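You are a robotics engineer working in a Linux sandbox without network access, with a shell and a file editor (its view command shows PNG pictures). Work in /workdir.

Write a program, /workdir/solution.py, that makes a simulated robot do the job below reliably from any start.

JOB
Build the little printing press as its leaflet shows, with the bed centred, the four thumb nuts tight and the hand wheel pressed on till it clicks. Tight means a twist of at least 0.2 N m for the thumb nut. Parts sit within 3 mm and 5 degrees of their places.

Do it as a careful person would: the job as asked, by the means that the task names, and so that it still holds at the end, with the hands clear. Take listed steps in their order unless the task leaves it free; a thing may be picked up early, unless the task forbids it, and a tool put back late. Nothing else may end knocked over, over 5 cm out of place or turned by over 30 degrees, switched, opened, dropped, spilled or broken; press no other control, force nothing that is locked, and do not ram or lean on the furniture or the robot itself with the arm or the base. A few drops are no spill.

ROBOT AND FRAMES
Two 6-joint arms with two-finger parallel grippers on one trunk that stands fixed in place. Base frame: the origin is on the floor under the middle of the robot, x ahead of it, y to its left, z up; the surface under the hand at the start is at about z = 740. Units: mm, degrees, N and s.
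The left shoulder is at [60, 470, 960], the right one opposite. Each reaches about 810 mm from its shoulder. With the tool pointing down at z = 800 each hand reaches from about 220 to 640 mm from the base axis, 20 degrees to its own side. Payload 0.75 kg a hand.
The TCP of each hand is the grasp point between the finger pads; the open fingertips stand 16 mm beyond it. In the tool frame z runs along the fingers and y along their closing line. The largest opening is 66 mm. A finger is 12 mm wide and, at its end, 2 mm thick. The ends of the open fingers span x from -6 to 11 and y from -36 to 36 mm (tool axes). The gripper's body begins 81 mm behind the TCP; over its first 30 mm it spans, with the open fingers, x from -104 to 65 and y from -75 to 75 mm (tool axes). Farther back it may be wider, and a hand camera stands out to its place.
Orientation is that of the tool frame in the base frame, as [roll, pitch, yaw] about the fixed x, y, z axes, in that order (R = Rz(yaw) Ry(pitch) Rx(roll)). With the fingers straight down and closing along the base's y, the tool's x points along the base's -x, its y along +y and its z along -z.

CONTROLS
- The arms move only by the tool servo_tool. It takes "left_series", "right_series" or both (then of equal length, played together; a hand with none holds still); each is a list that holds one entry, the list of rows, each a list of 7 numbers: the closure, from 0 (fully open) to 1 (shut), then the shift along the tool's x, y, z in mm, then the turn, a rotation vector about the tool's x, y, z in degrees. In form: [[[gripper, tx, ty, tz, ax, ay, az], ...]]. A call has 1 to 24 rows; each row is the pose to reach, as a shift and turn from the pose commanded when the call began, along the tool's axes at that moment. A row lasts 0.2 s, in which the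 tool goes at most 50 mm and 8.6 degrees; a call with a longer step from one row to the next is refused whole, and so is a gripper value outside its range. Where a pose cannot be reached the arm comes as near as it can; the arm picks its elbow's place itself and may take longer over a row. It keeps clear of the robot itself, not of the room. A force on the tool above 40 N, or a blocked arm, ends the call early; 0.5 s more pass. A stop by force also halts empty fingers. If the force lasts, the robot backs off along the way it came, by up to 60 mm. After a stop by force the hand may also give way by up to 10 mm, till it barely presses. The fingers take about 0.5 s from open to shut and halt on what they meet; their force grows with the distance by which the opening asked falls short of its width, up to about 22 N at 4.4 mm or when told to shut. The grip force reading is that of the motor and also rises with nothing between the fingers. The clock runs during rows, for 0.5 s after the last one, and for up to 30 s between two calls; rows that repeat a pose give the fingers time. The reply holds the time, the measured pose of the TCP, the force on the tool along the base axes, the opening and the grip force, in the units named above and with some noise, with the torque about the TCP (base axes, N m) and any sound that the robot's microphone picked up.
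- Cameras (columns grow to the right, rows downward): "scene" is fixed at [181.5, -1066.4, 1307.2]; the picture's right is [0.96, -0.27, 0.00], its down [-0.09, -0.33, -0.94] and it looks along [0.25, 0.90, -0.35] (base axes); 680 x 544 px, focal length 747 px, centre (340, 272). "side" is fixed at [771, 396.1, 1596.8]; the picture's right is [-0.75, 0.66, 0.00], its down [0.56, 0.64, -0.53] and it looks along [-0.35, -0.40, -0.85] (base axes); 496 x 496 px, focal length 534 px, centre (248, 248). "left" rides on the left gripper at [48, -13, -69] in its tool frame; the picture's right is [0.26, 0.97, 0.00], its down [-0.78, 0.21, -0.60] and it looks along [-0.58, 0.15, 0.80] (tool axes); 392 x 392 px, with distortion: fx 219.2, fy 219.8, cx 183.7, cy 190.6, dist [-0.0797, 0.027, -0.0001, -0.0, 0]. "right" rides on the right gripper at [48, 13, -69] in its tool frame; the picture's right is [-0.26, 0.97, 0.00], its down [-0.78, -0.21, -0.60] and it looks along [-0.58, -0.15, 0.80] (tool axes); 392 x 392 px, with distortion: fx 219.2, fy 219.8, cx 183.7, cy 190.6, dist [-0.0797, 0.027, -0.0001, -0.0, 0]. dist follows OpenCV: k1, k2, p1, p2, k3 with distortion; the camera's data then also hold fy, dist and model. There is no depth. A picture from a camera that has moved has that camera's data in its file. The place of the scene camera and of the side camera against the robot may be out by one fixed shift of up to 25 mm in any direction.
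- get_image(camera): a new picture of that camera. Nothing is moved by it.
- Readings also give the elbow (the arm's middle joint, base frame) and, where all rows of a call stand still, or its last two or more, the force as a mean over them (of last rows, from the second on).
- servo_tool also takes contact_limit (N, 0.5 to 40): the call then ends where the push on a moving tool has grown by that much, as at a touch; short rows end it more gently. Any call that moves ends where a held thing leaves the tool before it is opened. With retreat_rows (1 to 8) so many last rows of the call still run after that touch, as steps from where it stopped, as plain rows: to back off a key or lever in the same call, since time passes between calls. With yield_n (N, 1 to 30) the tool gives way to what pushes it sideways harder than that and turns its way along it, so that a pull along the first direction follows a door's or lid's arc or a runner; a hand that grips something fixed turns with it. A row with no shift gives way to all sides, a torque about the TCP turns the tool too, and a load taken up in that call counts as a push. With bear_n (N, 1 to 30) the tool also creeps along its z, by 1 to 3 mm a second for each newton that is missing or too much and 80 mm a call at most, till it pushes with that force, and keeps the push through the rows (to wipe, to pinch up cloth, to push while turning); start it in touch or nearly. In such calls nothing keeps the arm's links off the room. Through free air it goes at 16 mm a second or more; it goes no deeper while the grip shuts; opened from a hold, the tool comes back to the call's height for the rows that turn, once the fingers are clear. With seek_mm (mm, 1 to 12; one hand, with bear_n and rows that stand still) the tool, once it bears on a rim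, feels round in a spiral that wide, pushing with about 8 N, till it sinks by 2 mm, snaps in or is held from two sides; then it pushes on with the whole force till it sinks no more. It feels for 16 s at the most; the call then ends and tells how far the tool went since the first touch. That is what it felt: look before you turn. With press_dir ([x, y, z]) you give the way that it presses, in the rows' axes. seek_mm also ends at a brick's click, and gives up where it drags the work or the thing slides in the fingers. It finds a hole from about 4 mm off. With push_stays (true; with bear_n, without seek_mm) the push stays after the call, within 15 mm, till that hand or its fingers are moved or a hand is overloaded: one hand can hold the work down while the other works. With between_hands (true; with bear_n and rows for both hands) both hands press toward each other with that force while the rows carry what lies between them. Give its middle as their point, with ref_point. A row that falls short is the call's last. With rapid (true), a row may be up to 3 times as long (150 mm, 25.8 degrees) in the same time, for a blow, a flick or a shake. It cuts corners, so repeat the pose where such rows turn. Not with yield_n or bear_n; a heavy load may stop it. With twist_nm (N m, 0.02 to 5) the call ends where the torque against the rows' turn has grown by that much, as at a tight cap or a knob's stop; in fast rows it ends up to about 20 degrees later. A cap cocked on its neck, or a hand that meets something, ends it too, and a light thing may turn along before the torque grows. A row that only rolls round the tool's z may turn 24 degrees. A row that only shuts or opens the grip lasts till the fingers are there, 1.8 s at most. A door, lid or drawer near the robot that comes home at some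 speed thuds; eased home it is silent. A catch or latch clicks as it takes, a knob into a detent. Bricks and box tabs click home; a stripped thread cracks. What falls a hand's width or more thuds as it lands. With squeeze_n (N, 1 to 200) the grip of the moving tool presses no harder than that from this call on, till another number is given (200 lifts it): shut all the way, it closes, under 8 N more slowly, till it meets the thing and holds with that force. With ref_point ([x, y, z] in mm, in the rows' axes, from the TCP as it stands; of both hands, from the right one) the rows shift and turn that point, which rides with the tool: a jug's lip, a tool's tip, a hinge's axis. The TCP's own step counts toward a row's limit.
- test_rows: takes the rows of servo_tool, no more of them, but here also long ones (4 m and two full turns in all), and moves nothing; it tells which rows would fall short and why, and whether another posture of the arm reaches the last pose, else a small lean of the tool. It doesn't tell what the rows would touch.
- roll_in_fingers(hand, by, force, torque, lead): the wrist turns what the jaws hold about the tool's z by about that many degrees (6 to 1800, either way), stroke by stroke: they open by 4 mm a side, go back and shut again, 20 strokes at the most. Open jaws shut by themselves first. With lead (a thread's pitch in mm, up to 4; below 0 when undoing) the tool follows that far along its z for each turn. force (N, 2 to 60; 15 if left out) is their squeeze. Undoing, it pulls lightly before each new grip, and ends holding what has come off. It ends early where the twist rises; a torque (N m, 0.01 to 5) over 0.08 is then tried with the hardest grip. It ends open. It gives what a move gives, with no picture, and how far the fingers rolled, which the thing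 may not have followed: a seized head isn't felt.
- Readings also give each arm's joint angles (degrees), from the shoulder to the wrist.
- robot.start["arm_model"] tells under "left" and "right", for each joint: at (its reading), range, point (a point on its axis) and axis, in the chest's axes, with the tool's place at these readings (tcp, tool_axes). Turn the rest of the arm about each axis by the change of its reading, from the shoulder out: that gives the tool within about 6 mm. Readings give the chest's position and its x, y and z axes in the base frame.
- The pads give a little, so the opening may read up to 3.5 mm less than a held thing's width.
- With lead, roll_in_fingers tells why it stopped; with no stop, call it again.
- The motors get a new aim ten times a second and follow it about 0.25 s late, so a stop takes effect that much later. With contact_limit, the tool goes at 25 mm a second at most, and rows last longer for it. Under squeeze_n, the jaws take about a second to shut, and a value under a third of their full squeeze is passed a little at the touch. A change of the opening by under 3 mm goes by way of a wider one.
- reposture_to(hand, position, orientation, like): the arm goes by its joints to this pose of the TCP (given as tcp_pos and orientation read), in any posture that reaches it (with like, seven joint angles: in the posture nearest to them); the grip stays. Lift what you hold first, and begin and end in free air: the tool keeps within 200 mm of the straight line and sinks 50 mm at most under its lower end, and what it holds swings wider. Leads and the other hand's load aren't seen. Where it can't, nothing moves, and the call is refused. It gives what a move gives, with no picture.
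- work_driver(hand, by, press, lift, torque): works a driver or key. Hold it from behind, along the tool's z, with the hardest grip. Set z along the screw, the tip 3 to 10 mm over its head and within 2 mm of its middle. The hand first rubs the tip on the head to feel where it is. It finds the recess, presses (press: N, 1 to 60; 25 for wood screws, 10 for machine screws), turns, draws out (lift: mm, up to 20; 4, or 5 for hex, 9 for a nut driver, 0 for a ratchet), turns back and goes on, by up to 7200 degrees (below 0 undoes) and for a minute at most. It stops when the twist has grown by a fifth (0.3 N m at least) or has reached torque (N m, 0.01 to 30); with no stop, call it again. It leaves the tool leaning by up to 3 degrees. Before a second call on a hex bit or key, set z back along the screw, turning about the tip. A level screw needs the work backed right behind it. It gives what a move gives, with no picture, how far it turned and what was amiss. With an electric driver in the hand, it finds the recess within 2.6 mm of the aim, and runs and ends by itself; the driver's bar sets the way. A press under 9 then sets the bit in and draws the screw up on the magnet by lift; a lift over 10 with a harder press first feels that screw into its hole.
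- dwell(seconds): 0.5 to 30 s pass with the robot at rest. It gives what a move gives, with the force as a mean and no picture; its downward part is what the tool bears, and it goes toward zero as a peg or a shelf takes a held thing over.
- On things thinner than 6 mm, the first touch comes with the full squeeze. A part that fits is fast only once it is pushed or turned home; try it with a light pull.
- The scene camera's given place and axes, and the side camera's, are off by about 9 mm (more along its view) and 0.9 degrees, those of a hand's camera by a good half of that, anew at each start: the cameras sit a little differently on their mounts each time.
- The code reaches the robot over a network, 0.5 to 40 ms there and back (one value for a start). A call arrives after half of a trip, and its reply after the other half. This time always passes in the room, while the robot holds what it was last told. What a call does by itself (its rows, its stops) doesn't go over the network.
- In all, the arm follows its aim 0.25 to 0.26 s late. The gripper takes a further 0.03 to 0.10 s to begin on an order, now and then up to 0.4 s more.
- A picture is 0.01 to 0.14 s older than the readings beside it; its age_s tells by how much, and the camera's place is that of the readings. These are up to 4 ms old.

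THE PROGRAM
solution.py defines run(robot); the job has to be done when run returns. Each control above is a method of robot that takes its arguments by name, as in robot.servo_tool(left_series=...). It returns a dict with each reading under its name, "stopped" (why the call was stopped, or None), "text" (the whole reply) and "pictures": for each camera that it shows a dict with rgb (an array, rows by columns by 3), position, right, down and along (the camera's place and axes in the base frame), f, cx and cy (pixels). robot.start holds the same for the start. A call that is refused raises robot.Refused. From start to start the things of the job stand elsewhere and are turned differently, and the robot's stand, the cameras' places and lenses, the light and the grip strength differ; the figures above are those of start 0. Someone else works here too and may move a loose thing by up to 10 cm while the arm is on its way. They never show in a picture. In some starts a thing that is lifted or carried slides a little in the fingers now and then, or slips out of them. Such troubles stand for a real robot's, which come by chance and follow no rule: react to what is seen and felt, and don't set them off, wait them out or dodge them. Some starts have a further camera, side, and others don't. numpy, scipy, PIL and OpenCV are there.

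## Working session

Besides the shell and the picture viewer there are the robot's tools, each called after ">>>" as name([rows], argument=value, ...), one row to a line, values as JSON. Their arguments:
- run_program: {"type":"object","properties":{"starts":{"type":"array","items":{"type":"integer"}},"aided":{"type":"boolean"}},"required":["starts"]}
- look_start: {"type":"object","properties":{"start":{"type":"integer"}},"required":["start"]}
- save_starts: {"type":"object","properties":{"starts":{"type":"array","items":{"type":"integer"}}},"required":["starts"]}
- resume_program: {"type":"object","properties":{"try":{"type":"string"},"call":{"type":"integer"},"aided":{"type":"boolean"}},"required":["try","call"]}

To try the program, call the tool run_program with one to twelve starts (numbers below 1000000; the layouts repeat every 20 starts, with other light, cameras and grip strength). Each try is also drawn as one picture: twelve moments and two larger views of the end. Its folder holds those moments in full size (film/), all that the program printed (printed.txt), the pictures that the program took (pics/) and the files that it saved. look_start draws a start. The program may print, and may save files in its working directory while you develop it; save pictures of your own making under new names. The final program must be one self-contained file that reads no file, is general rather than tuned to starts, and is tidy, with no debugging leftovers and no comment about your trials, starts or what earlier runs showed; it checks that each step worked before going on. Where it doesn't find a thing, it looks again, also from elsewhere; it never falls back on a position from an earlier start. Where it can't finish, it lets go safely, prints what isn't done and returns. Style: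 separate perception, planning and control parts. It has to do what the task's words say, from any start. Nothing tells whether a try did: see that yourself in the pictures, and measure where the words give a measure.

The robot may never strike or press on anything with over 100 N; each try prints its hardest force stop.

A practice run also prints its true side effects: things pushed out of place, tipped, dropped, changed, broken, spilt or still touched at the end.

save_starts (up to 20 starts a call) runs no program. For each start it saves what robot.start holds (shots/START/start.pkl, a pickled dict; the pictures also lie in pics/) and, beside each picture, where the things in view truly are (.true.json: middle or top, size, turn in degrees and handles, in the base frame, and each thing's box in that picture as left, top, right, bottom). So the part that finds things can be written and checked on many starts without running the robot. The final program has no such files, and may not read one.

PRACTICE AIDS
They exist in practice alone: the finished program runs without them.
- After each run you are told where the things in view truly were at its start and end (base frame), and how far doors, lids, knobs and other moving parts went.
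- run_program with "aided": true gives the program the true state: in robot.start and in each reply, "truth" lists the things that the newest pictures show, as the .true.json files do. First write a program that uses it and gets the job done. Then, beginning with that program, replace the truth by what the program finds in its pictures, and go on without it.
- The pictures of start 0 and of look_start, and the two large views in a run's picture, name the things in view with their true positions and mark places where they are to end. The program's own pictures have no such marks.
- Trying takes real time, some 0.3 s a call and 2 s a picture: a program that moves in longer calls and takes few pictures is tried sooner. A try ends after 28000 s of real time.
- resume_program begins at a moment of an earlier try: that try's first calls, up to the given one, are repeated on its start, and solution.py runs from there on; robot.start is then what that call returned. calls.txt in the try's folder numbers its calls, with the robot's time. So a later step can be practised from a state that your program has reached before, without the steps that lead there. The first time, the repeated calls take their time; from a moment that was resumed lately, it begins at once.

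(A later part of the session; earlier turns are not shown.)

```bash
cd /workdir && sed -n 330,660p src/b_vision.py
```

```text
        gain[:, self.slots[hand][Linkage.MOUNT]] += np.eye(6)
        return carried(seen) @ gain

    def update(self, gain, info, pull):
        across = self.cov @ gain.T
        weight = across @ np.linalg.inv(np.eye(6) + info @ gain @ across)
        change = weight @ pull
        self.cov -= weight @ info @ across.T
        self.cov = (self.cov + self.cov.T) / 2
        for hand in HANDS:
            self.linkages[hand].errors += change[self.slots[hand]]
        for thing in self.things:
            thing.local = nudged(thing.local, change[thing.slot])

    def loosen(self, thing, cov):
        self.cov[np.ix_(thing.slot, thing.slot)] += cov

    def put(self, thing, holder, local, cov):
        """Forgets what was known of a thing's pose and sets it anew."""
        thing.holder, thing.local, thing.lost = holder, local, False
        self.cov[thing.slot], self.cov[:, thing.slot] = 0, 0
        self.loosen(thing, cov)

    def hand_over(self, thing, holder):
        """Keeps a thing where it is and lets it ride with another holder from now on."""
        local = inverse(self.frame(holder)) @ self.frame(thing)
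        change = np.eye(len(self.cov))
        change[thing.slot] = self.gain(thing) - carried(local) @ self.gain(holder)
        self.cov = change @ self.cov @ change.T
        thing.holder, thing.local = holder, local

    def add(self, kind):
        thing = Thing(kind, np.arange(6) + len(self.cov))
        self.cov = np.pad(self.cov, (0, 6))
        self.things.append(thing)
        return thing

    def observe(self, hand, picture, doubted=None):
        """Takes in a picture. doubted maps things to what their covariance may have grown by."""
        self.linkages[hand].refine(camera_pose(picture) @ inverse(self.mounts[hand]))
        self.forget_play(hand)
        view, doubted = View(picture), doubted or {}
        view.classify(self.bare_table(view, hand, 0, self.present()), self.table_tones[hand])
        if self.finger_looks[hand] < 4 and self.linkages[hand].width > 30 and all(thing.holder != hand for thing in self.things):
            self.fit_fingers(view, hand)
        for thing in self.things:
            thing.fit = None
        strayed = [thing for thing in self.things if thing.lost]
        for thing in sorted(self.things, key=lambda t: (t.holder != hand, t in doubted, ORDER.index(t.kind))):
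            self.track(view, hand, thing, doubted.get(thing))
        self.discover(view, hand)
        for thing in strayed:
            if thing.lost and (thing.kind == "base" or self.vacant(thing.kind, thing.local)):
                thing.lost = False
                self.track(view, hand, thing, None, strict=True)
                thing.lost = thing.fit is None
        return view

    def forget_play(self, hand):
        """The part of the arm's error that changes with its posture fades as it moves."""
        kept = np.exp(-np.linalg.norm(self.linkages[hand].angles - self.looked[hand]) / 25)
        slots = self.slots[hand][Linkage.PLAY]
        self.cov[slots] *= kept
        self.cov[:, slots] *= kept
        self.cov[slots, slots] += (1 - kept ** 2) * Linkage.SPREAD[Linkage.PLAY] ** 2
        self.linkages[hand].errors[Linkage.PLAY] *= kept
        self.looked[hand] = self.linkages[hand].angles

    def fit_fingers(self, view, hand):
        rows = finger_outline(self.linkages[hand].width)

        def visible(frame):
            return rows[view.shows(apply(frame, rows[:, :3]))], 1.0

        seen = inverse(self.mount(hand))
        gain = self.gain(hand) - self.camera_gain(hand, seen)
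        fit = view.fit(visible, "dark", seen, gain @ self.cov @ gain.T + spreads(0.3, 0.3, 0.3, 0, 0, 0))
        if fit and fit.support > 0.72:
            self.update(gain, fit.info / 2, fit.pull(seen) / 2)
            self.finger_looks[hand] += 1

    def screens(self, hand, things):
        """The fingers and these things, as they stand in the camera's way: solids, the way into their frame, and a
        safety margin."""
        camera = self.camera(hand)
        return [(finger_solids(self.linkages[hand].width), self.mount(hand), 1.2)] + [
            (thing.shape.solids, inverse(self.frame(thing)) @ camera, 0.8) for thing in things]

    def bare_table(self, view, hand, beyond, covers):
        """The cells of the picture's grid that look at the table and at none of the things that cover it."""
        camera = self.camera(hand)
        places = view.ground(camera, TABLE)
        points = apply(inverse(camera), places.reshape(-1, 3))
        bare = on_table(places, beyond).ravel() & view.shows(points)
        bare[bare] = ~hidden(points[bare], self.screens(hand, covers), 2)
        return bare.reshape(places.shape[:2])

    @staticmethod
    def visibility(view, shape, screens, riders=()):
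        """A function that gives, for a frame, the rows of the shape's outline that show and their share of it."""
        def visible(frame):
            rows = shape.outline(frame, view.up)
            rows = rows[~hidden(apply(frame, rows[:, :3]), [(shape.solids, inverse(frame), -0.4)])]
            points = apply(frame, rows[:, :3])
            shown = view.shows(points)
            own = [(rider.shape.solids, inverse(frame @ rider.local), 0.8) for rider in riders]
            shown[shown] = ~hidden(points[shown], screens + own)
            return rows[shown], rows[shown, 9].sum() / (rows[:, 9].sum() + 1e-9)
        return visible

    def fit_shape(self, view, shape, screens, seen, cov, riders=()):
        fit = view.fit(self.visibility(view, shape, screens, riders), shape.colour, seen,
                       cov + spreads(0, 0, 0, 0, shape.spin, 0), shape.step)
        return fit.unspun(seen) if fit and shape.spin else fit

    def track(self, view, hand, thing, doubt, strict=False):
        """Fits a thing about where it is expected. A mounted one is believed to have moved only on clear evidence."""
        seen = inverse(self.camera(hand)) @ self.frame(thing)
        distance = np.linalg.norm(seen[:3, 3])
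        if thing not in self.present() or distance > 520 or not view.shows(apply(seen, thing.shape.edges[:, :3])).any():
            return
        gain = self.gain(thing) - self.camera_gain(hand, seen)
        expected, screens = gain @ self.cov @ gain.T, self.screens(hand, self.present(thing))
        if doubt is None and thing.holder is None:
            doubt = outer_spreads(thing.local, 2, 2, 0, 0, 0, 2)
        fit = None if doubt is None else self.fit_shape(view, thing.shape, screens, seen, 1.5 * expected + doubt)
        favour = 0.1 * isinstance(thing.holder, Thing)
        if fit is None or favour or fit.support < 0.8:
            firm = self.fit_shape(view, thing.shape, screens, seen, 1.5 * expected)
            if firm and (fit is None or firm.support + favour > fit.support):
                fit = firm
        if fit is None or fit.length < 25 or strict and not (fit.convincing(0.12) and fit.length > 100):
            return
        if not fit.convincing():
            plain = fit.share > 0.7 or thing.kind == "base" and fit.length > 200
            thing.lost = thing.holder is None and plain and distance < 380 and not fit.convincing(-0.1)
            return
        pull = fit.pull(seen)
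        surprise = pull @ np.linalg.lstsq(fit.info + fit.info @ expected @ fit.info, pull, rcond=1e-9)[0]
        if surprise > 25:
            if doubt is None or fit.share < 0.4:
                return
            self.loosen(thing, doubt * 4)
        self.update(gain, fit.info, pull)
        thing.fit = fit
        if thing.faith is not None and thing.holder is None and distance < 200 and fit.share > 0.5:
            self.weigh_groove(view, thing, screens)

    def weigh_groove(self, view, block, screens):
        """A block has the same outline either way up; this turns it over if its groove shows on the other side."""
        over, visible = pose(axes=rot(Y * 180)), self.visibility(view, block.shape, screens)
        for frame, sign in ((block.fit.frame, 1), (block.fit.frame @ over, -1)):
            rows, _ = visible(frame)
            block.faith += sign * view.bears_out(rows[np.abs(rows[:, 1]) < 7.6], frame)
        if block.faith < -6:
            self.cov[block.slot] = carried(over) @ self.cov[block.slot]
            self.cov[:, block.slot] = self.cov[:, block.slot] @ carried(over).T
            block.local, block.faith = block.local @ over, -block.faith
        block.faith = min(block.faith, 20)

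    def discover(self, view, hand):
        """Looks for the things that are not known or not where they were."""
        if "base" in self.missing():
            self.seek_base(view, hand)
        for kinds in (["wheel"], ORDER[1:]):
            found = [(kind, self.examine(view, hand, kind, ray))
                     for kind in kinds if kind in self.missing() for ray in self.patches(view, hand, kind)]
            for kind, fit in sorted((f for f in found if f[1]), key=lambda f: -f[1].support - f[1].likeness):
                near = np.linalg.norm(fit.frame[:3, 3]) < 240 or len(LIES[kind]) == 1 or not self.strayed(kind)
                if near and fit.share > 0.7 and fit.convincing(0.14):
                    self.adopt(hand, kind, fit)
                elif fit.support > 0.5 and fit.likeness > 0.3 and self.vacant(kind, self.camera(hand) @ fit.frame):
                    self.hints.append((fit.support + fit.likeness, kind, (self.camera(hand) @ fit.frame)[:3, 3]))
        self.hints = [hint for hint in self.hints if hint[1] in self.missing()]

    def strayed(self, kind):
        return [thing for thing in self.find(kind) if thing.lost]

    def missing(self):
        return [kind for kind in ORDER if sum(not thing.lost for thing in self.find(kind)) < COUNTS[kind]]

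    def seek_base(self, view, hand):
        """Lays the base's square over the picture's green, as seen from above, and fits it from there."""
        camera, shape, trials = self.camera(hand), SHAPES["base"], []
        places = view.ground(camera, TABLE + PLATE)
        votes = 2 * view.colour("green", 1) - view.colour("table", 1) - view.colour("shade", 1)
        votes = cv2.resize(votes, places.shape[:2], interpolation=cv2.INTER_AREA)[on_table(places)]
        before = next((heading(base.local[:3, 0]) for base in self.find("base")), -90)
        riders = [rider for base in self.find("base") for rider in self.riders(base)]
        for axes in (rot(Z * (before + turn)) for turn in range(-44, 45, 4)):
            sums = np.histogram2d(*(places[on_table(places)] @ axes)[:, :2].T, np.arange(-902, 902, 4), weights=votes)[0]
            sums = cv2.boxFilter(sums, -1, (41, 41), normalize=False)
            cell = np.argwhere(sums > sums.max() - 0.5).mean(0)
            trials.append((sums.max(), pose(axes @ (*(4 * cell - 900), TABLE), axes)))
        score, frame = max(trials, key=lambda trial: trial[0])
        fit = score > 150 and self.fit_shape(view, shape, self.screens(hand, self.present()), inverse(camera) @ frame,
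                                             spreads(6, 6, 3, 2, 2, 4), riders)
        if fit and fit.convincing(0.14) and np.linalg.eigvalsh(fit.info[np.ix_((0, 1, 5), (0, 1, 5))])[0] > 1:
            self.adopt(hand, "base", fit)

    def patches(self, view, hand, kind):
        """Rays, in base axes, to where the picture has much of a kind's colour and nothing known accounts for it."""
        camera, colour = self.camera(hand), SHAPES[kind].colour
        covers = [thing for thing in self.present() if not self.strayed(kind) or thing.shape.colour == colour
                  or thing.fit and colour in NEUTRAL and thing.shape.colour in NEUTRAL]
        bare = self.bare_table(view, hand, 30, covers).astype(np.float32)
        image = blurred(view.colour(colour, 1) * cv2.resize(bare, (view.size,) * 2), 12 if kind == "bed" else 4)
        peaks = np.argwhere((image >= cv2.dilate(image, np.ones((21, 21)))) & (image > 0.3))
        rays = []
        for row, column in sorted(peaks, key=lambda p: -image[p[0], p[1]])[:6]:
            ray = camera[:3, :3] @ view.rays(np.array([[column, row]], float))[0]
            ray *= (TABLE + 20 - camera[2, 3]) / min(ray[2], -1e-3)
            if np.linalg.norm(ray) < 470 and all(np.linalg.norm(ray - other) > 25 for other in rays):
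                rays.append(ray)
        return rays

    def examine(self, view, hand, kind, ray):
        """The best fit of a kind of thing along a ray. One that has strayed may lie in any way, and on other things."""
        camera, shape, strayed = self.camera(hand), SHAPES[kind], self.strayed(kind)
        screens, fits = self.screens(hand, self.present()), []

        def refine(seen, slack):
            gain = self.camera_gain(hand, seen)
            fit = self.fit_shape(view, shape, screens, seen, slack + gain @ self.cov @ gain.T / 2)
            if fit and (not strayed or self.vacant(kind, camera @ fit.frame)):
                fits.append(fit)

        for lie in LIES[kind] if strayed else [AXES]:
            score, seen = self.rough_match(view, camera, kind, lie, resting_height(kind, lie) if strayed else STANDING[kind], ray)
            if score > 0.12:
                refine(seen, outer_spreads(lie, *((4, 4, 7, 5, 5, 5) if strayed else (3, 3, 2, 1, 1, 5))))
        aloft = strayed and kind == self.sought and self.crowded(camera[:3, 3] + np.outer((0.5, 0.75, 1), ray))
        if aloft and np.linalg.norm(ray) < 330 and not any(fit.convincing(0.25) for fit in fits):
            for seen in self.tumbled(view, camera, kind, ray):
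                refine(seen, spreads(4, 4, 4, 6, 6, 6))
        return max(fits, key=lambda fit: fit.merit, default=None)

    def crowded(self, places):
        """Whether there is anything near these places for a part to come to rest on."""
        return any(np.linalg.norm(places[:, :2] - self.frame(thing)[:2, 3], axis=1).min() < (150 if thing.kind == "base" else 80)
                   for thing in self.present() if thing.holder is None)

    @staticmethod
    def tumbled(view, camera, kind, ray):
        """The likeliest frames, in the camera's, for a part that lies near a ray at any height and aslant."""
        shape, draw, trials = SHAPES[kind], view.random.normal, []
        size = np.ptp(shape.solids[0].corners, axis=0)

        def attempt(seen, spread, blur):
            rows = shape.outline(seen, view.up)
            rows = rows[::len(rows) // 50 + 1]
            if len(rows) < 6:
                return -1, seen
            _, normals, lengths, _ = view.trace(rows, seen)
            shifts = draw(size=(60, 3)) * spread
            scores = view.agreement(rows, shape.colour, view.pixels(apply(seen, rows[:, :3] + shifts[:, None])), normals, lengths, blur)
            return scores.max() * lengths.mean() ** 0.3, seen @ pose(shifts[scores.argmax()])

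        for lie in itertools.islice(itertools.cycle(LIES[kind]), 900):
            place = camera[:3, 3] + ray * (TABLE + view.random.uniform(10, 130) - camera[2, 3]) / ray[2]
            axes = rot(draw(size=3) * (14, 14, 0)) @ rot(Z * view.random.uniform(0, 360)) @ lie
            trials.append(attempt(inverse(camera) @ pose(place, axes), size / 5 + 3, 4))
        for count, spread, blur in ((30, 1, 4), (20, 0.7, 4), (12, 0.5, 2), (8, 0.3, 2)):
            trials.sort(key=lambda trial: -trial[0])
            trials = [max((attempt(pose(seen[:3, 3] * draw(1, 0.08 * spread), seen[:3, :3] @ rot(draw(size=3) * 8 * spread)),
                                   4 * spread, blur) for _ in range(12)), key=lambda trial: trial[0]) for _, seen in trials[:count]]
        return [seen for _, seen in trials]

    @staticmethod
    def rough_match(view, camera, kind, lie, height, ray):
        """Tries a part that lies one way in all turns and at all places near a ray; gives the best score and frame."""
        shape, trials = SHAPES[kind], []
        corners = shape.solids[0].corners @ lie.T
        place = camera[:3, 3] + ray * (TABLE + height + 0.5 * corners[:, 2].max() - camera[2, 3]) / ray[2]
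        shifts = np.array(list(itertools.product(np.linspace(-1, 1, 11), np.linspace(-1, 1, 15), [0])))
        shifts = (shifts * (np.ptp(corners, axis=0) * 0.4 + 4)) @ lie
        for yaw in range(96, 270, 12) if np.ptp(np.ptp(corners[:, :2], axis=0)) > 1 else [0]:
            seen = inverse(camera) @ pose((*place[:2], TABLE + height), rot(Z * yaw) @ lie)
            rows = shape.outline(seen, view.up)
            rows = rows[coloured(rows, shape.colour)]
            rows = rows[::len(rows) // 60 + 1]
            _, normals, lengths, _ = view.trace(rows, seen)
            scores = view.match(shape.colour, view.pixels(apply(seen, rows[:, :3] + shifts[:, None])), normals,
                                lengths * rows[:, 9].clip(0.4, 1), 2)
            trials.append((scores.max(), seen @ pose(shifts[scores.argmax()])))
        return max(trials, key=lambda trial: trial[0])

    def vacant(self, kind, frame):
        """Whether a part could be at this frame: on the table, and not inside a known thing."""
        core = apply(frame, SHAPES[kind].solids[0].corners * np.array([0.6, 0.3, 0])[:, None, None]).reshape(-1, 3)
        return on_table(frame[:3, 3]) and all(thing.shape.solids[0].distance(apply(inverse(self.frame(thing)), core)).min() > 0
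                                              for thing in self.present())

    def adopt(self, hand, kind, fit):
        """Takes a fitted thing into the scene, as lying on the table unless the fit says otherwise."""
        camera, strayed = self.camera(hand), self.strayed(kind)
        frame = camera @ fit.frame
        lie = max(LIES[kind], key=lambda axes: axes[2] @ frame[2, :3])
        height, ray = resting_height(kind, lie) if strayed else STANDING[kind], frame[:3, 3] - camera[:3, 3]
        tilt = np.cross(frame[:3, :3] @ lie[2], Z) / RAD
        slack = (1.5 if kind in ROUND else 0.2) * np.ones(3)
        if strayed and kind != "base" and (kind in ROUND or np.linalg.norm(tilt) > 6 or frame[2, 3] > TABLE + height + 6):
            slack = (3, 4, 4)
        else:
            frame = pose(frame[:3, 3] + ray * (TABLE + height - frame[2, 3]) / ray[2], rot(tilt) @ frame[:3, :3])
        if kind not in self.missing() or not self.vacant(kind, frame):
            return
        thing = min(strayed, key=lambda t: np.linalg.norm(t.local[:3, 3] - frame[:3, 3])) if strayed else self.add(kind)
        if kind in ROUND and not strayed:
            self.stands.append(frame[:3, 3])
        self.put(thing, None, frame, outer_spreads(frame, 40, 40, *slack, 20))
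        seen = inverse(camera) @ frame
        self.update(self.gain(thing) - self.camera_gain(hand, seen), fit.info, fit.pull(seen))
        thing.fit, thing.faith = fit, 0 if strayed and kind in ("saddle", "clamp") else None


def hidden(points, screens, extra=0.0):
    """Which points, in the camera's frame, lie behind any of the screens."""
    result = np.zeros(len(points), bool)
    for solids, way, margin in screens:
        inner = apply(way, points)
        for solid in solids:
            result |= solid.blocks(way[:3, 3], inner, margin + extra)
    return result
```

```bash
cd /workdir && cat src/c_plan.py src/d_arm.py
```

```text
# ======================================================================================================
# Planning
# ======================================================================================================

SIDE = {"left": 1, "right": -1}
STRETCH = 596.0                         # the wrist's greatest useful distance from its shoulder
PALM = [cuboid((-28, -75, -135), (28, 75, -81)), cuboid((-104, -25, -135), (0, 25, -81)),
        cuboid((-45, -45, -250), (45, 45, -135))]
CAMERA = cuboid((-21, -21, -24), (21, 21, 1))
PLATFORM = Shape("black", 10).box((-100, -600, TABLE), (148, 600, 868))       # the robot's own stand

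# How a kind is held: the room at each side of it on taking and on leaving it, and the fingertips' height in it.
Hold = collections.namedtuple("Hold", "room ease tip")
HOLDS = {"saddle": Hold(8, 5, 1), "spacer": Hold(8, 5, 11), "clamp": Hold(8, 5, 1.5), "rest": Hold(8, 5, 5),
         "nut": Hold(7, 5, -2.5), "bed": Hold(4, 1.7, -2.6), "wheel": Hold(6, 5, -4),
         "black roller": Hold(5, 4, -3.5), "silver roller": Hold(5, 3.5, -2.5)}

# A grasp is a pose of the tool in a part's frame; those of one manner are much alike. A plan adds by which of its
# symmetries the part is taken, and the frame at which it is put down.
Grasp = collections.namedtuple("Grasp", "cost tool width room manner")
Plan = collections.namedtuple("Plan", "cost grasp turn goal")


@functools.cache
def symmetries(kind):
    """The turns that leave a kind of part as it is."""
    spins = range(0, 360, 15) if kind == "nut" else (0,) if kind in ("silver roller", "wheel") else (0, 180)
    rolls = range(0, 360, 6) if kind in ROUND else (0, 180) if kind in ("spacer", "nut") else (0,)
    return np.array([pose(axes=rot(Z * spin) @ rot(Y * roll)) for spin in spins for roll in rolls])


@functools.cache
def grasps(kind, final):
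    """The grasps of a kind, the cheapest first. Final ones suit its seat; the others take it however it lies."""
    steepest = 0 if final and kind == "nut" else 24 if final and kind in BLOCKS else 56
    pitches = [pitch for pitch in (*range(0, 57, 8), -10, -20, -32, -42) if abs(pitch) <= steepest and (pitch > -25 or not final)]
    yaws = (-90,) if final and kind == "wheel" else (90, -90) if kind in ("silver roller", "wheel") else (90,)
    rolls = (0, 90, -90, 180) if kind in BLOCKS and not final else (0,)
    result = []
    for roll, yaw, pitch in itertools.product(rolls, yaws, pitches):
        corners, axes = SHAPES[kind].solids[0].corners @ rot(Y * roll), downward(yaw, pitch)
        low, high = corners.min(0), corners.max(0)
        if kind in BLOCKS:
            shifts = (-13, 18) if roll % 180 and kind != "rest" else (0,) if final else (0, -20, 20)
        else:
            shifts = (0, -8, 8, -14, 14) if "roller" in kind else (0,) if kind != "bed" else (-5,) if final else (0, -30, 30)
        for shift, room in itertools.product(shifts, (HOLDS[kind].room, 3)):
            height = (high[2] - 13 if roll else HOLDS[kind].tip) + 4 * abs(np.sin(pitch * RAD))
            tip = TIP * (kind != "nut" or pitch != 0, 1, 1)
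            tool = pose(axes=rot(Y * roll)) @ pose(((low[0] + high[0]) / 2, shift, height) - axes @ tip, axes)
            cost = abs(pitch) / 16 + abs(shift) / 15 + 9 * (room == 3)
            result.append(Grasp(cost, tool, round(high[0] - low[0]), room, (kind, final, roll, round(pitch / 17))))
    return sorted(result, key=lambda grasp: grasp.cost)


def exit_way(tool):
    """The way by which open fingers leave a part: upward, but never along their closing line."""
    return unit(Z - tool[2, 1] * tool[:3, 1])


class Planner:
    """Finds reachable, collision-free poses and routes in the scene as it is believed to be."""

    def __init__(self, scene):
        self.scene = scene
        self.berth = 0.0        # how much farther than drawn the hands are to keep from the robot's own stand
        self.failures = collections.Counter()       # how often each grasp has been tried in vain in this step

    def obstacles(self, *besides):
        """Each standing thing's body, the way into its frame, and points on it."""
        result = [(PLATFORM.body, pose(-self.berth * (X + Z)), PLATFORM.skeleton + self.berth * (X + Z))]
        for thing in self.scene.things:
            if thing not in besides and thing.holder not in HANDS:
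                frame = self.scene.frame(thing)
                result.append((thing.shape.body, inverse(frame), apply(frame, thing.shape.skeleton)))
        return result

    def gripper(self, hand, width, load=None):
        extra = [Solid(apply(load.local, solid.corners)) for solid in load.shape.solids] if load else []
        return Body(finger_solids(width) + PALM + [Solid(apply(self.scene.mounts[hand], CAMERA.corners))] + extra)

    @staticmethod
    def gap(body, tool, obstacles):
        """The least distance between a body that rides with the tool and the obstacles, and its lowest point."""
        corners, way, least = apply(tool, body.corners), inverse(tool), 30.0
        low, high = corners.min(0) - least, corners.max(0) + least
        for solid, into, points in obstacles:
            points = points[(points > low).all(1) & (points < high).all(1)]
            if len(points):
                least = min(least, body.distance(apply(way, points)), solid.distance(apply(into, corners)))
        return least, corners[:, 2].min()

    def posture(self, hand, tool, spare=5):
        """Joint readings for a pose of the tool, with the wrist unflipped and so many degrees to spare, or None."""
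        linkage = self.scene.linkages[hand]
        if linkage.stretch(tool) > STRETCH + 6:
            return None
        bearing = heading(apply(tool, linkage.wrist) - linkage.shoulder)
        yaw = wrapped(heading(np.cross(tool[:3, 1], Z)) - bearing)
        for roll in (0, 75, -75):
            angles = linkage.solve(tool, [-SIDE[hand] * bearing, 25, 85, roll, 50, SIDE[hand] * yaw])
            if angles is not None:
                angles = wrapped(angles)
                inside = np.abs(angles - linkage.limits.mean(1)) < np.ptp(linkage.limits, axis=1) / 2 - spare
                if inside.all() and abs(angles[3]) < 130 - 2 * spare and angles[4] > 5 + 2 * spare:
                    return angles
        return None

    def strain(self, hand, tools):
        """A quick guess at how awkward each of these poses is for the arm."""
        linkage = self.scene.linkages[hand]
        stretch = np.linalg.norm(tools[:, :3] @ (*linkage.wrist, 1) - linkage.shoulder, axis=1)
        outward = unit((tools[:, :3, 3] - linkage.shoulder) * (1, 1, 0))
        twist = wrapped(heading(np.cross(tools[:, :3, 1], Z).T) - heading(outward.T))
        lean = np.linalg.norm(tools[:, :2, 2], axis=1) + np.abs(np.cross(tools[:, :3, 2], outward)[:, 2])
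        cost = ((stretch - 545).clip(0) / 28) ** 2 + (twist / 90) ** 2 + lean + 4 * tools[:, 2, 1] ** 2
        return np.where((200 < stretch) & (stretch < STRETCH) & (tools[:, 2, 2] < -0.5), cost, np.inf)

    def reaches(self, hand, kind, frame):
        """Whether a hand can hold a kind of part at this frame from straight above."""
        return np.isfinite(self.strain(hand, frame @ symmetries(kind) @ grasps(kind, True)[0].tool).min())

    def best_frame(self, hand, frames, grasp, room, obstacles, floor, bound):
        """The least cost below bound of holding a part at one of these frames by a grasp, and that frame's index."""
        tools, best = frames @ grasp.tool, (bound, None)
        strains = self.strain(hand, tools)
        for i in np.argsort(strains)[:12]:
            if strains[i] >= best[0]:
                break
            body, cost = self.gripper(hand, grasp.width + 2 * room), 0
            for rise in (0, 15, 35, 60, 85):
                gap, low = self.gap(body, shifted(tools[i], exit_way(tools[i]) * rise), obstacles)
                cost = max(cost, strains[i] + (max(11 - gap, 0) / 3) ** 2) if gap > 0 and low > floor else np.inf
                if cost >= best[0]:
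                    break
            ends = tools[i], self.within_reach(hand, shifted(tools[i], exit_way(tools[i]) * 55))
            if cost < best[0] and all(self.posture(hand, tool) is not None for tool in ends):
                best = cost, i
        return best

    def transfer(self, hand, thing, goals, final=False, frame=None):
        """The best plan for taking a thing from where it is (or from the frame) to one of the goals, or None."""
        frame = self.scene.frame(thing) if frame is None else frame
        obstacles, turns = self.obstacles(thing), symmetries(thing.kind)
        best = Plan(40 + 6 * self.failures.total(), None, None, None)
        goals = np.concatenate([goal @ turns for goal in goals])
        floor = max(TABLE + 1.5, (frame[2, 3] - 14) * (thing.kind in ROUND and self.scene.on_stand(frame)))
        for grasp in grasps(thing.kind, final):
            if grasp.cost > best.cost:
                break
            grasp = grasp._replace(cost=grasp.cost + 3 * max(self.failures[grasp.manner] - 1, 0))
            bound = best.cost - grasp.cost - self.strain(hand, goals @ grasp.tool).min()
            taking, i = self.best_frame(hand, frame @ turns, grasp, grasp.room, obstacles, floor, bound)
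            if i is not None:
                bound = best.cost - grasp.cost - taking
                leaving, j = self.best_frame(hand, goals, grasp, HOLDS[thing.kind].ease, obstacles, TABLE + 1.5, bound)
                if j is not None:
                    best = Plan(grasp.cost + taking + leaving, grasp, turns[i], goals[j])
        return None if best.grasp is None else best

    def within_reach(self, hand, tool):
        """The pose, drawn toward the shoulder if it is too far from it."""
        linkage = self.scene.linkages[hand]
        inward = unit((linkage.shoulder - apply(tool, linkage.wrist)) * (1, 1, 0))
        while linkage.stretch(tool) > STRETCH and tool[2, 3] < 1200:
            tool = shifted(tool, 3 * inward)
        return tool

    def route(self, hand, target, load=None, lowest=TABLE):
        """Joint-space waypoints that go up, across as low as is safe, and down to the target."""
        linkage, obstacles = self.scene.linkages[hand], self.obstacles()
        body, ends = self.gripper(hand, linkage.width, load), (self.scene.frame(hand), self.within_reach(hand, target))
        goal = self.posture(hand, ends[1], 1.5)
        if goal is None:
            raise Trouble(f"the {hand} arm cannot reach {target[:3, 3].round()}")
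        margin = 20 if np.linalg.norm(ends[0][:2, 3] - ends[1][:2, 3]) > 30 else 8
        for level in np.arange(max(lowest, min(end[2, 3] for end in ends)), 1060, 12):
            lifted = [self.within_reach(hand, shifted(end, Z * max(level - end[2, 3], 0))) for end in ends]
            knots = [linkage.solve(tool, near) for tool, near in zip(lifted, (linkage.angles, goal))]
            if knots[0] is None or knots[1] is None:
                continue
            count = int(np.abs(knots[1] - knots[0]).max() / 2.5) + 2
            checks = (self.gap(body, linkage.true_tool(angles), obstacles) for angles in np.linspace(*knots, count))
            if all(gap > margin and low > TABLE + margin + 5 for gap, low in checks):
                return self.leg(linkage, ends[0], lifted[0], linkage.angles)[1:] + self.leg(linkage, lifted[1], ends[1], goal)
        raise Trouble(f"the {hand} arm has no free way to {target[:3, 3].round()}")

    @staticmethod
    def leg(linkage, start, end, near):
        count = int(np.linalg.norm(end[:3, 3] - start[:3, 3]) / 30) + 2
        knots = [linkage.solve(pose(place, start[:3, :3]), near) for place in np.linspace(start[:3, 3], end[:3, 3], count)]
        return [knot for knot in knots if knot is not None]

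    def lookouts(self, hand, place):
        """Poses of the empty hand from which its camera sees a place from near, and from several sides."""
        body, obstacles = self.gripper(hand, OPENING), self.obstacles()
        for turn in (0, 55, -55):
            axes = downward(heading(place - self.scene.linkages[hand].shoulder) + turn)
            tools = (self.within_reach(hand, pose((*(place + 25 * axes[:, 0])[:2], TABLE + height), axes))
                     for height in range(115, 200, 12))
            tool = next((tool for tool in tools if self.gap(body, tool, obstacles)[0] > 22), None)
            if tool is not None and np.linalg.norm((tool[:3, 3] - place)[:2]) < 170 and self.posture(hand, tool) is not None:
                yield tool

    def free_places(self, hand, thing, lie, wish, avoid=()):
        """Places on bare table with room for a thing and the fingers, the most wished-for first. Each is a list of
        frames, for the turns in which the thing fits there."""
        def cells(points):
            return ((points[..., :2] + 600) / 2).astype(np.int32).clip(0, 799)

        stands = [stand + cuboid((-45, -70, 0), (45, 70, 1)).corners for stand in self.scene.stands]
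        bare = np.ones((800, 800), np.uint8)
        for points in [points for _, _, points in self.obstacles(thing)] + stands + list(avoid):
            cv2.fillConvexPoly(bare, cv2.convexHull(cells(points)[:, ::-1].copy()), 0)
        room = 2 * cv2.distanceTransform(bare, cv2.DIST_L2, 5)
        turns = [rot(Z * yaw) @ lie for yaw in range(0, 360, 20)]
        prints = np.array([thing.shape.skeleton[::3] @ axes.T for axes in turns])
        options = []
        for x, y in itertools.product(range(245, 560, 15), range(-320, 441, 15)):
            place = np.array([x, y, TABLE + resting_height(thing.kind, lie)])
            if 260 < np.linalg.norm((place - self.scene.linkages[hand].shoulder)[:2]) < 530:
                rooms = room[tuple(cells(place + prints).T)].min(0)
                if rooms.max() > 22:
                    cost = np.linalg.norm(place[:2] - wish) + 5 * max(60 - np.median(rooms), 0)
                    frames = [pose(place, axes) for axes, free in zip(turns, rooms) if free > max(22, min(rooms.max() - 8, 40))]
                    options.append((cost, place, frames))
        chosen = []
        for _, place, frames in sorted(options, key=lambda option: option[0]):
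            if len(chosen) < 3 and all(np.linalg.norm(place - others[0][:3, 3]) > 60 for others in chosen):
                chosen.append(frames)
        return chosen

    def in_the_way(self, frames, shape, margin, *besides):
        """The loose things that a shape would come near as it passes through these frames."""
        def near(thing):
            points = apply(self.scene.frame(thing), thing.shape.skeleton * (1, 1, 0))
            return any(shape.solids[0].distance(apply(inverse(frame), points) * (1, 1, 0)).min() < margin for frame in frames)
        return [thing for thing in self.scene.things if thing not in besides and thing.holder is None and near(thing)]


# ======================================================================================================
# Control: the arms
# ======================================================================================================

class Rig:
    """Both arms: it plays their commands as rows, and every reply updates both."""

    def __init__(self, robot, linkages):
        self.robot, self.reply = robot, robot.start
        self.arms = {hand: Arm(self, linkages[hand]) for hand in HANDS}
        self.snapped = False        # by ear: a snap fit has taken, and has not popped off since
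        self.hemmed = False         # a move has fallen short, to keep clear of the robot's body

    def call(self, control, **arguments):
        try:
            self.reply = getattr(self.robot, control)(**arguments)
        except self.robot.Refused as refusal:
            raise Trouble(f"a call was refused: {refusal}") from refusal
        for arm in self.arms.values():
            arm.linkage.read(self.reply)
        for sound in re.findall("snap|click|pop", str(self.reply.get("heard"))):
            self.snapped = sound != "pop"
        return self.reply

    def play(self, commands, **options):
        """Plays each given arm's commanded joint angles, all in step; returns why they stopped, if they did."""
        arms = list(commands)
        steps, i = list(np.stack([[arm.command, *commands[arm]] for arm in arms], 1)), 1
        while i < len(steps):
            if max(arm.span(a, b) for arm, a, b in zip(arms, steps[i - 1], steps[i])) > 46:
                steps.insert(i, (steps[i - 1] + steps[i]) / 2)
            else:
                i += 1
        for first in range(1, len(steps), 24):
            batch = np.array(steps[first:first + 24])
            stopped = self.send({arm: (arm.rows(batch[:, i]), batch[-1, i]) for i, arm in enumerate(arms)}, **options)
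            if stopped:
                return stopped
        return None

    def send(self, moves, **options):
        """Sends each given arm's rows, which end at the commanded joint angles given with them."""
        reply = self.call("servo_tool", **options, **{arm.hand + "_series": [rows] for arm, (rows, _) in moves.items()})
        self.hemmed |= "meet the robot's body" in reply["text"]
        for arm, (_, command) in moves.items():
            arm.command = command
            if "commanded pose is now" in reply["text"] or arm.hand + " hand out of reach" in reply["text"]:
                arm.command, arm.sense = arm.angles, np.zeros(6)
        if any(arm.held and (arm.linkage.width < arm.held - 6 or "left the tool" in reply["text"]) for arm in moves):
            raise Trouble("a part slipped out of the fingers")
        return reply["stopped"] or ("out of reach" if "hand out of reach" in reply["text"] else None)


class Arm:
    """Moves a soft arm in joint space, leading each joint by the play that its friction leaves."""

    SAG = np.array([0, -0.45, 0, 0, 0, 0])                       # a command lies this far off its joint's reading,
    PLAY = np.array([0.2, 0.82, 0.33, 0.18, 0.18, 0.15])         # leads it by this much either way,
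    DRIFT = np.array([0.06, 0.2, 0.33, 0.26, 0.23, 0.21])        # and by some more or less as the posture changes
    JERK = np.array([0.04, 0.1, 0.08, 0.05, 0.04, 0.04])
    STIFFNESS = np.array([1.05, 4, 4, 0.17, 0.65, 0.14])         # N m for a degree

    def __init__(self, rig, linkage):
        self.rig, self.linkage, self.hand = rig, linkage, linkage.hand
        self.command, self.doubt = self.angles, self.DRIFT ** 2  # the robot does not tell what it was commanded
        self.sense = np.zeros(6)
        self.closure, self.held = 0.0, None                      # held is the width of what the fingers carry

    @property
    def angles(self):
        return self.linkage.angles

    @property
    def tool(self):
        return self.linkage.true_tool(self.angles)

    def span(self, start, end):
        """The length of a move between two postures, with turns counted as lengths."""
        change = offset(self.linkage.links(start)[0], self.linkage.links(end)[0])
        return max(np.linalg.norm(change[:3]), 5.5 * np.linalg.norm(change[3:]))

    def rows(self, commands):
        origin = self.linkage.links(self.command)[0]
        return [[self.closure, *offset(origin, self.linkage.links(command)[0]).tolist()] for command in commands]

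    def reach(self, target, near=None):
        angles = self.linkage.solve(target, self.angles if near is None else near)
        if angles is None:
            raise Trouble(f"the {self.hand} arm cannot reach {target[:3, 3].round()}")
        return angles

    def lead(self, path):
        """The commands that draw the joints through these readings; a joint is not reversed for a trifle."""
        here, command, commands = self.angles, self.command, []
        for goal in path:
            moving = np.abs(goal - here) > np.where((goal - here) * self.sense < 0, 1.5 * self.JERK, 0.025)
            self.sense = np.where(moving, np.sign(goal - here), self.sense)
            command = np.where(moving, goal + self.SAG + self.sense * self.PLAY, command)
            here = np.where(moving, goal, here)
            commands.append(command)
        return commands

    def anchor(self):
        """Corrects the record of the command while nothing pushes, as the joints cannot be far from it then."""
        leeway = self.PLAY + 2.5 * self.DRIFT
        self.command = self.command.clip(self.angles + self.SAG - leeway, self.angles + self.SAG + leeway)

    def follow(self, path, free=True, **options):
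        """Goes through these readings. In free air, what the joints fall short by corrects the record of the command."""
        if free:
            self.anchor()
        before, commands = self.angles, self.lead(path)
        moved = (np.array(commands) != self.command).any(0)
        stopped = self.rig.play({self: commands}, **options)
        self.doubt = self.doubt + self.DRIFT ** 2 * min(np.linalg.norm(self.angles - before) / 60 + 0.06, 1)
        if free and not stopped:
            stuck = np.abs(self.angles - before) < 0.05
            short = self.command - self.angles - self.SAG - self.sense * self.PLAY + stuck * self.sense * self.JERK
            gain = moved * self.doubt / (self.doubt + 0.15 ** 2)
            self.command = self.command - gain * short.clip(-0.8, 0.8)
            self.doubt = self.doubt * (1 - gain)
        return stopped

    def sweep(self, waypoints, speed=30.0):
        """Goes through joint-space waypoints, easing in and out."""
        knots = np.array([self.angles, *waypoints])
        marks = np.cumsum([0] + [self.span(a, b) + 1e-6 for a, b in zip(knots, knots[1:])])
        count = int(marks[-1] / speed) + 3
        pace = np.minimum(np.arange(1, count + 1), np.arange(count, 0, -1)).clip(None, 2.5) ** 1.5
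        stations = np.cumsum(pace) / pace.sum() * marks[-1]
        stopped = self.follow(np.array([np.interp(stations, marks, joint) for joint in knots.T]).T)
        if stopped:
            raise Trouble(f"the {self.hand} arm was stopped on its way: {stopped}")

    def through(self, targets):
        path = [self.angles]
        for target in targets:
            path.append(self.reach(target, path[-1]))
        return path[1:]

    def line(self, target, step=10.0, free=True, **options):
        """Goes straight to a pose of the true tool."""
        start, count = self.tool, int(self.span(self.angles, self.reach(target)) / step) + 1
        poses = [nudged(start, share * offset(start, target)) for share in np.linspace(0, 1, count + 1)[1:]]
        return self.follow(self.through(poses), free, **options)

    def effect(self, point):
        """The shift of a point of the tool and its turn, in base axes, for a degree of each joint."""
        effect = self.linkage.jacobian(self.angles)
        effect[:3] += np.cross(effect[3:].T, self.tool[:3, :3] @ point).T * RAD
        return effect

    def straining(self, force, point):
        """The command that makes a point of the tool push with a force (base axes) where it is."""
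        twists = force @ self.effect(point)[:3] / RAD / 1000 / self.STIFFNESS
        self.sense = np.sign(twists) * (np.abs(twists) > self.JERK)
        return self.angles + self.SAG + self.sense * self.PLAY + twists

    def settle(self, target, slack, point=(0, 0, 0), tries=4):
        """Trims the joints that help most till a point of the tool is within slack (base axes) of its aim."""
        weights = 1 / np.array(slack, float)
        for attempt in range(tries + 1):
            tool = self.tool
            miss = weights * np.r_[apply(target, point) - apply(tool, point), rotvec(target @ inverse(tool))]
            if np.abs(miss).max() < 1 or attempt == tries:
                return np.abs(miss).max()
            effect = self.effect(point) * weights[:, None]
            choices = []
            for used in list(itertools.product((0, 1), repeat=6))[1:]:
                step = np.linalg.lstsq(effect * used, miss, rcond=1e-9)[0]
                risk = self.JERK * used * np.where(step * self.sense > 0, 1, 2)
                choices.append((((miss - effect @ step) ** 2).sum() + ((effect * risk) ** 2).sum(), tuple(step)))
            self.follow([self.angles + min(choices)[1]])

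    @property
    def twist(self):
        """How far the wrist is rolled about the tool's z: clockwise, as seen from behind the hand."""
        return -SIDE[self.hand] * self.angles[5]

    def roll(self, twist, step=22.0, **options):
        """Rolls the wrist alone."""
        command = np.r_[self.command[:5], -SIDE[self.hand] * twist]
        turn = twist + SIDE[self.hand] * self.command[5]
        turns = np.linspace(0, turn, int(abs(turn) / step) + 2)[1:]
        self.sense[5] = np.sign(command[5] - self.command[5])
        return self.rig.send({self: ([[self.closure, 0, 0, 0, 0, 0, float(turn)] for turn in turns], command)}, **options)

    def grip(self, width, **options):
        self.closure, self.held = float(np.clip(1 - width / OPENING, 0, 1)), None
        return self.rig.play({self: [self.command]}, **options)
```

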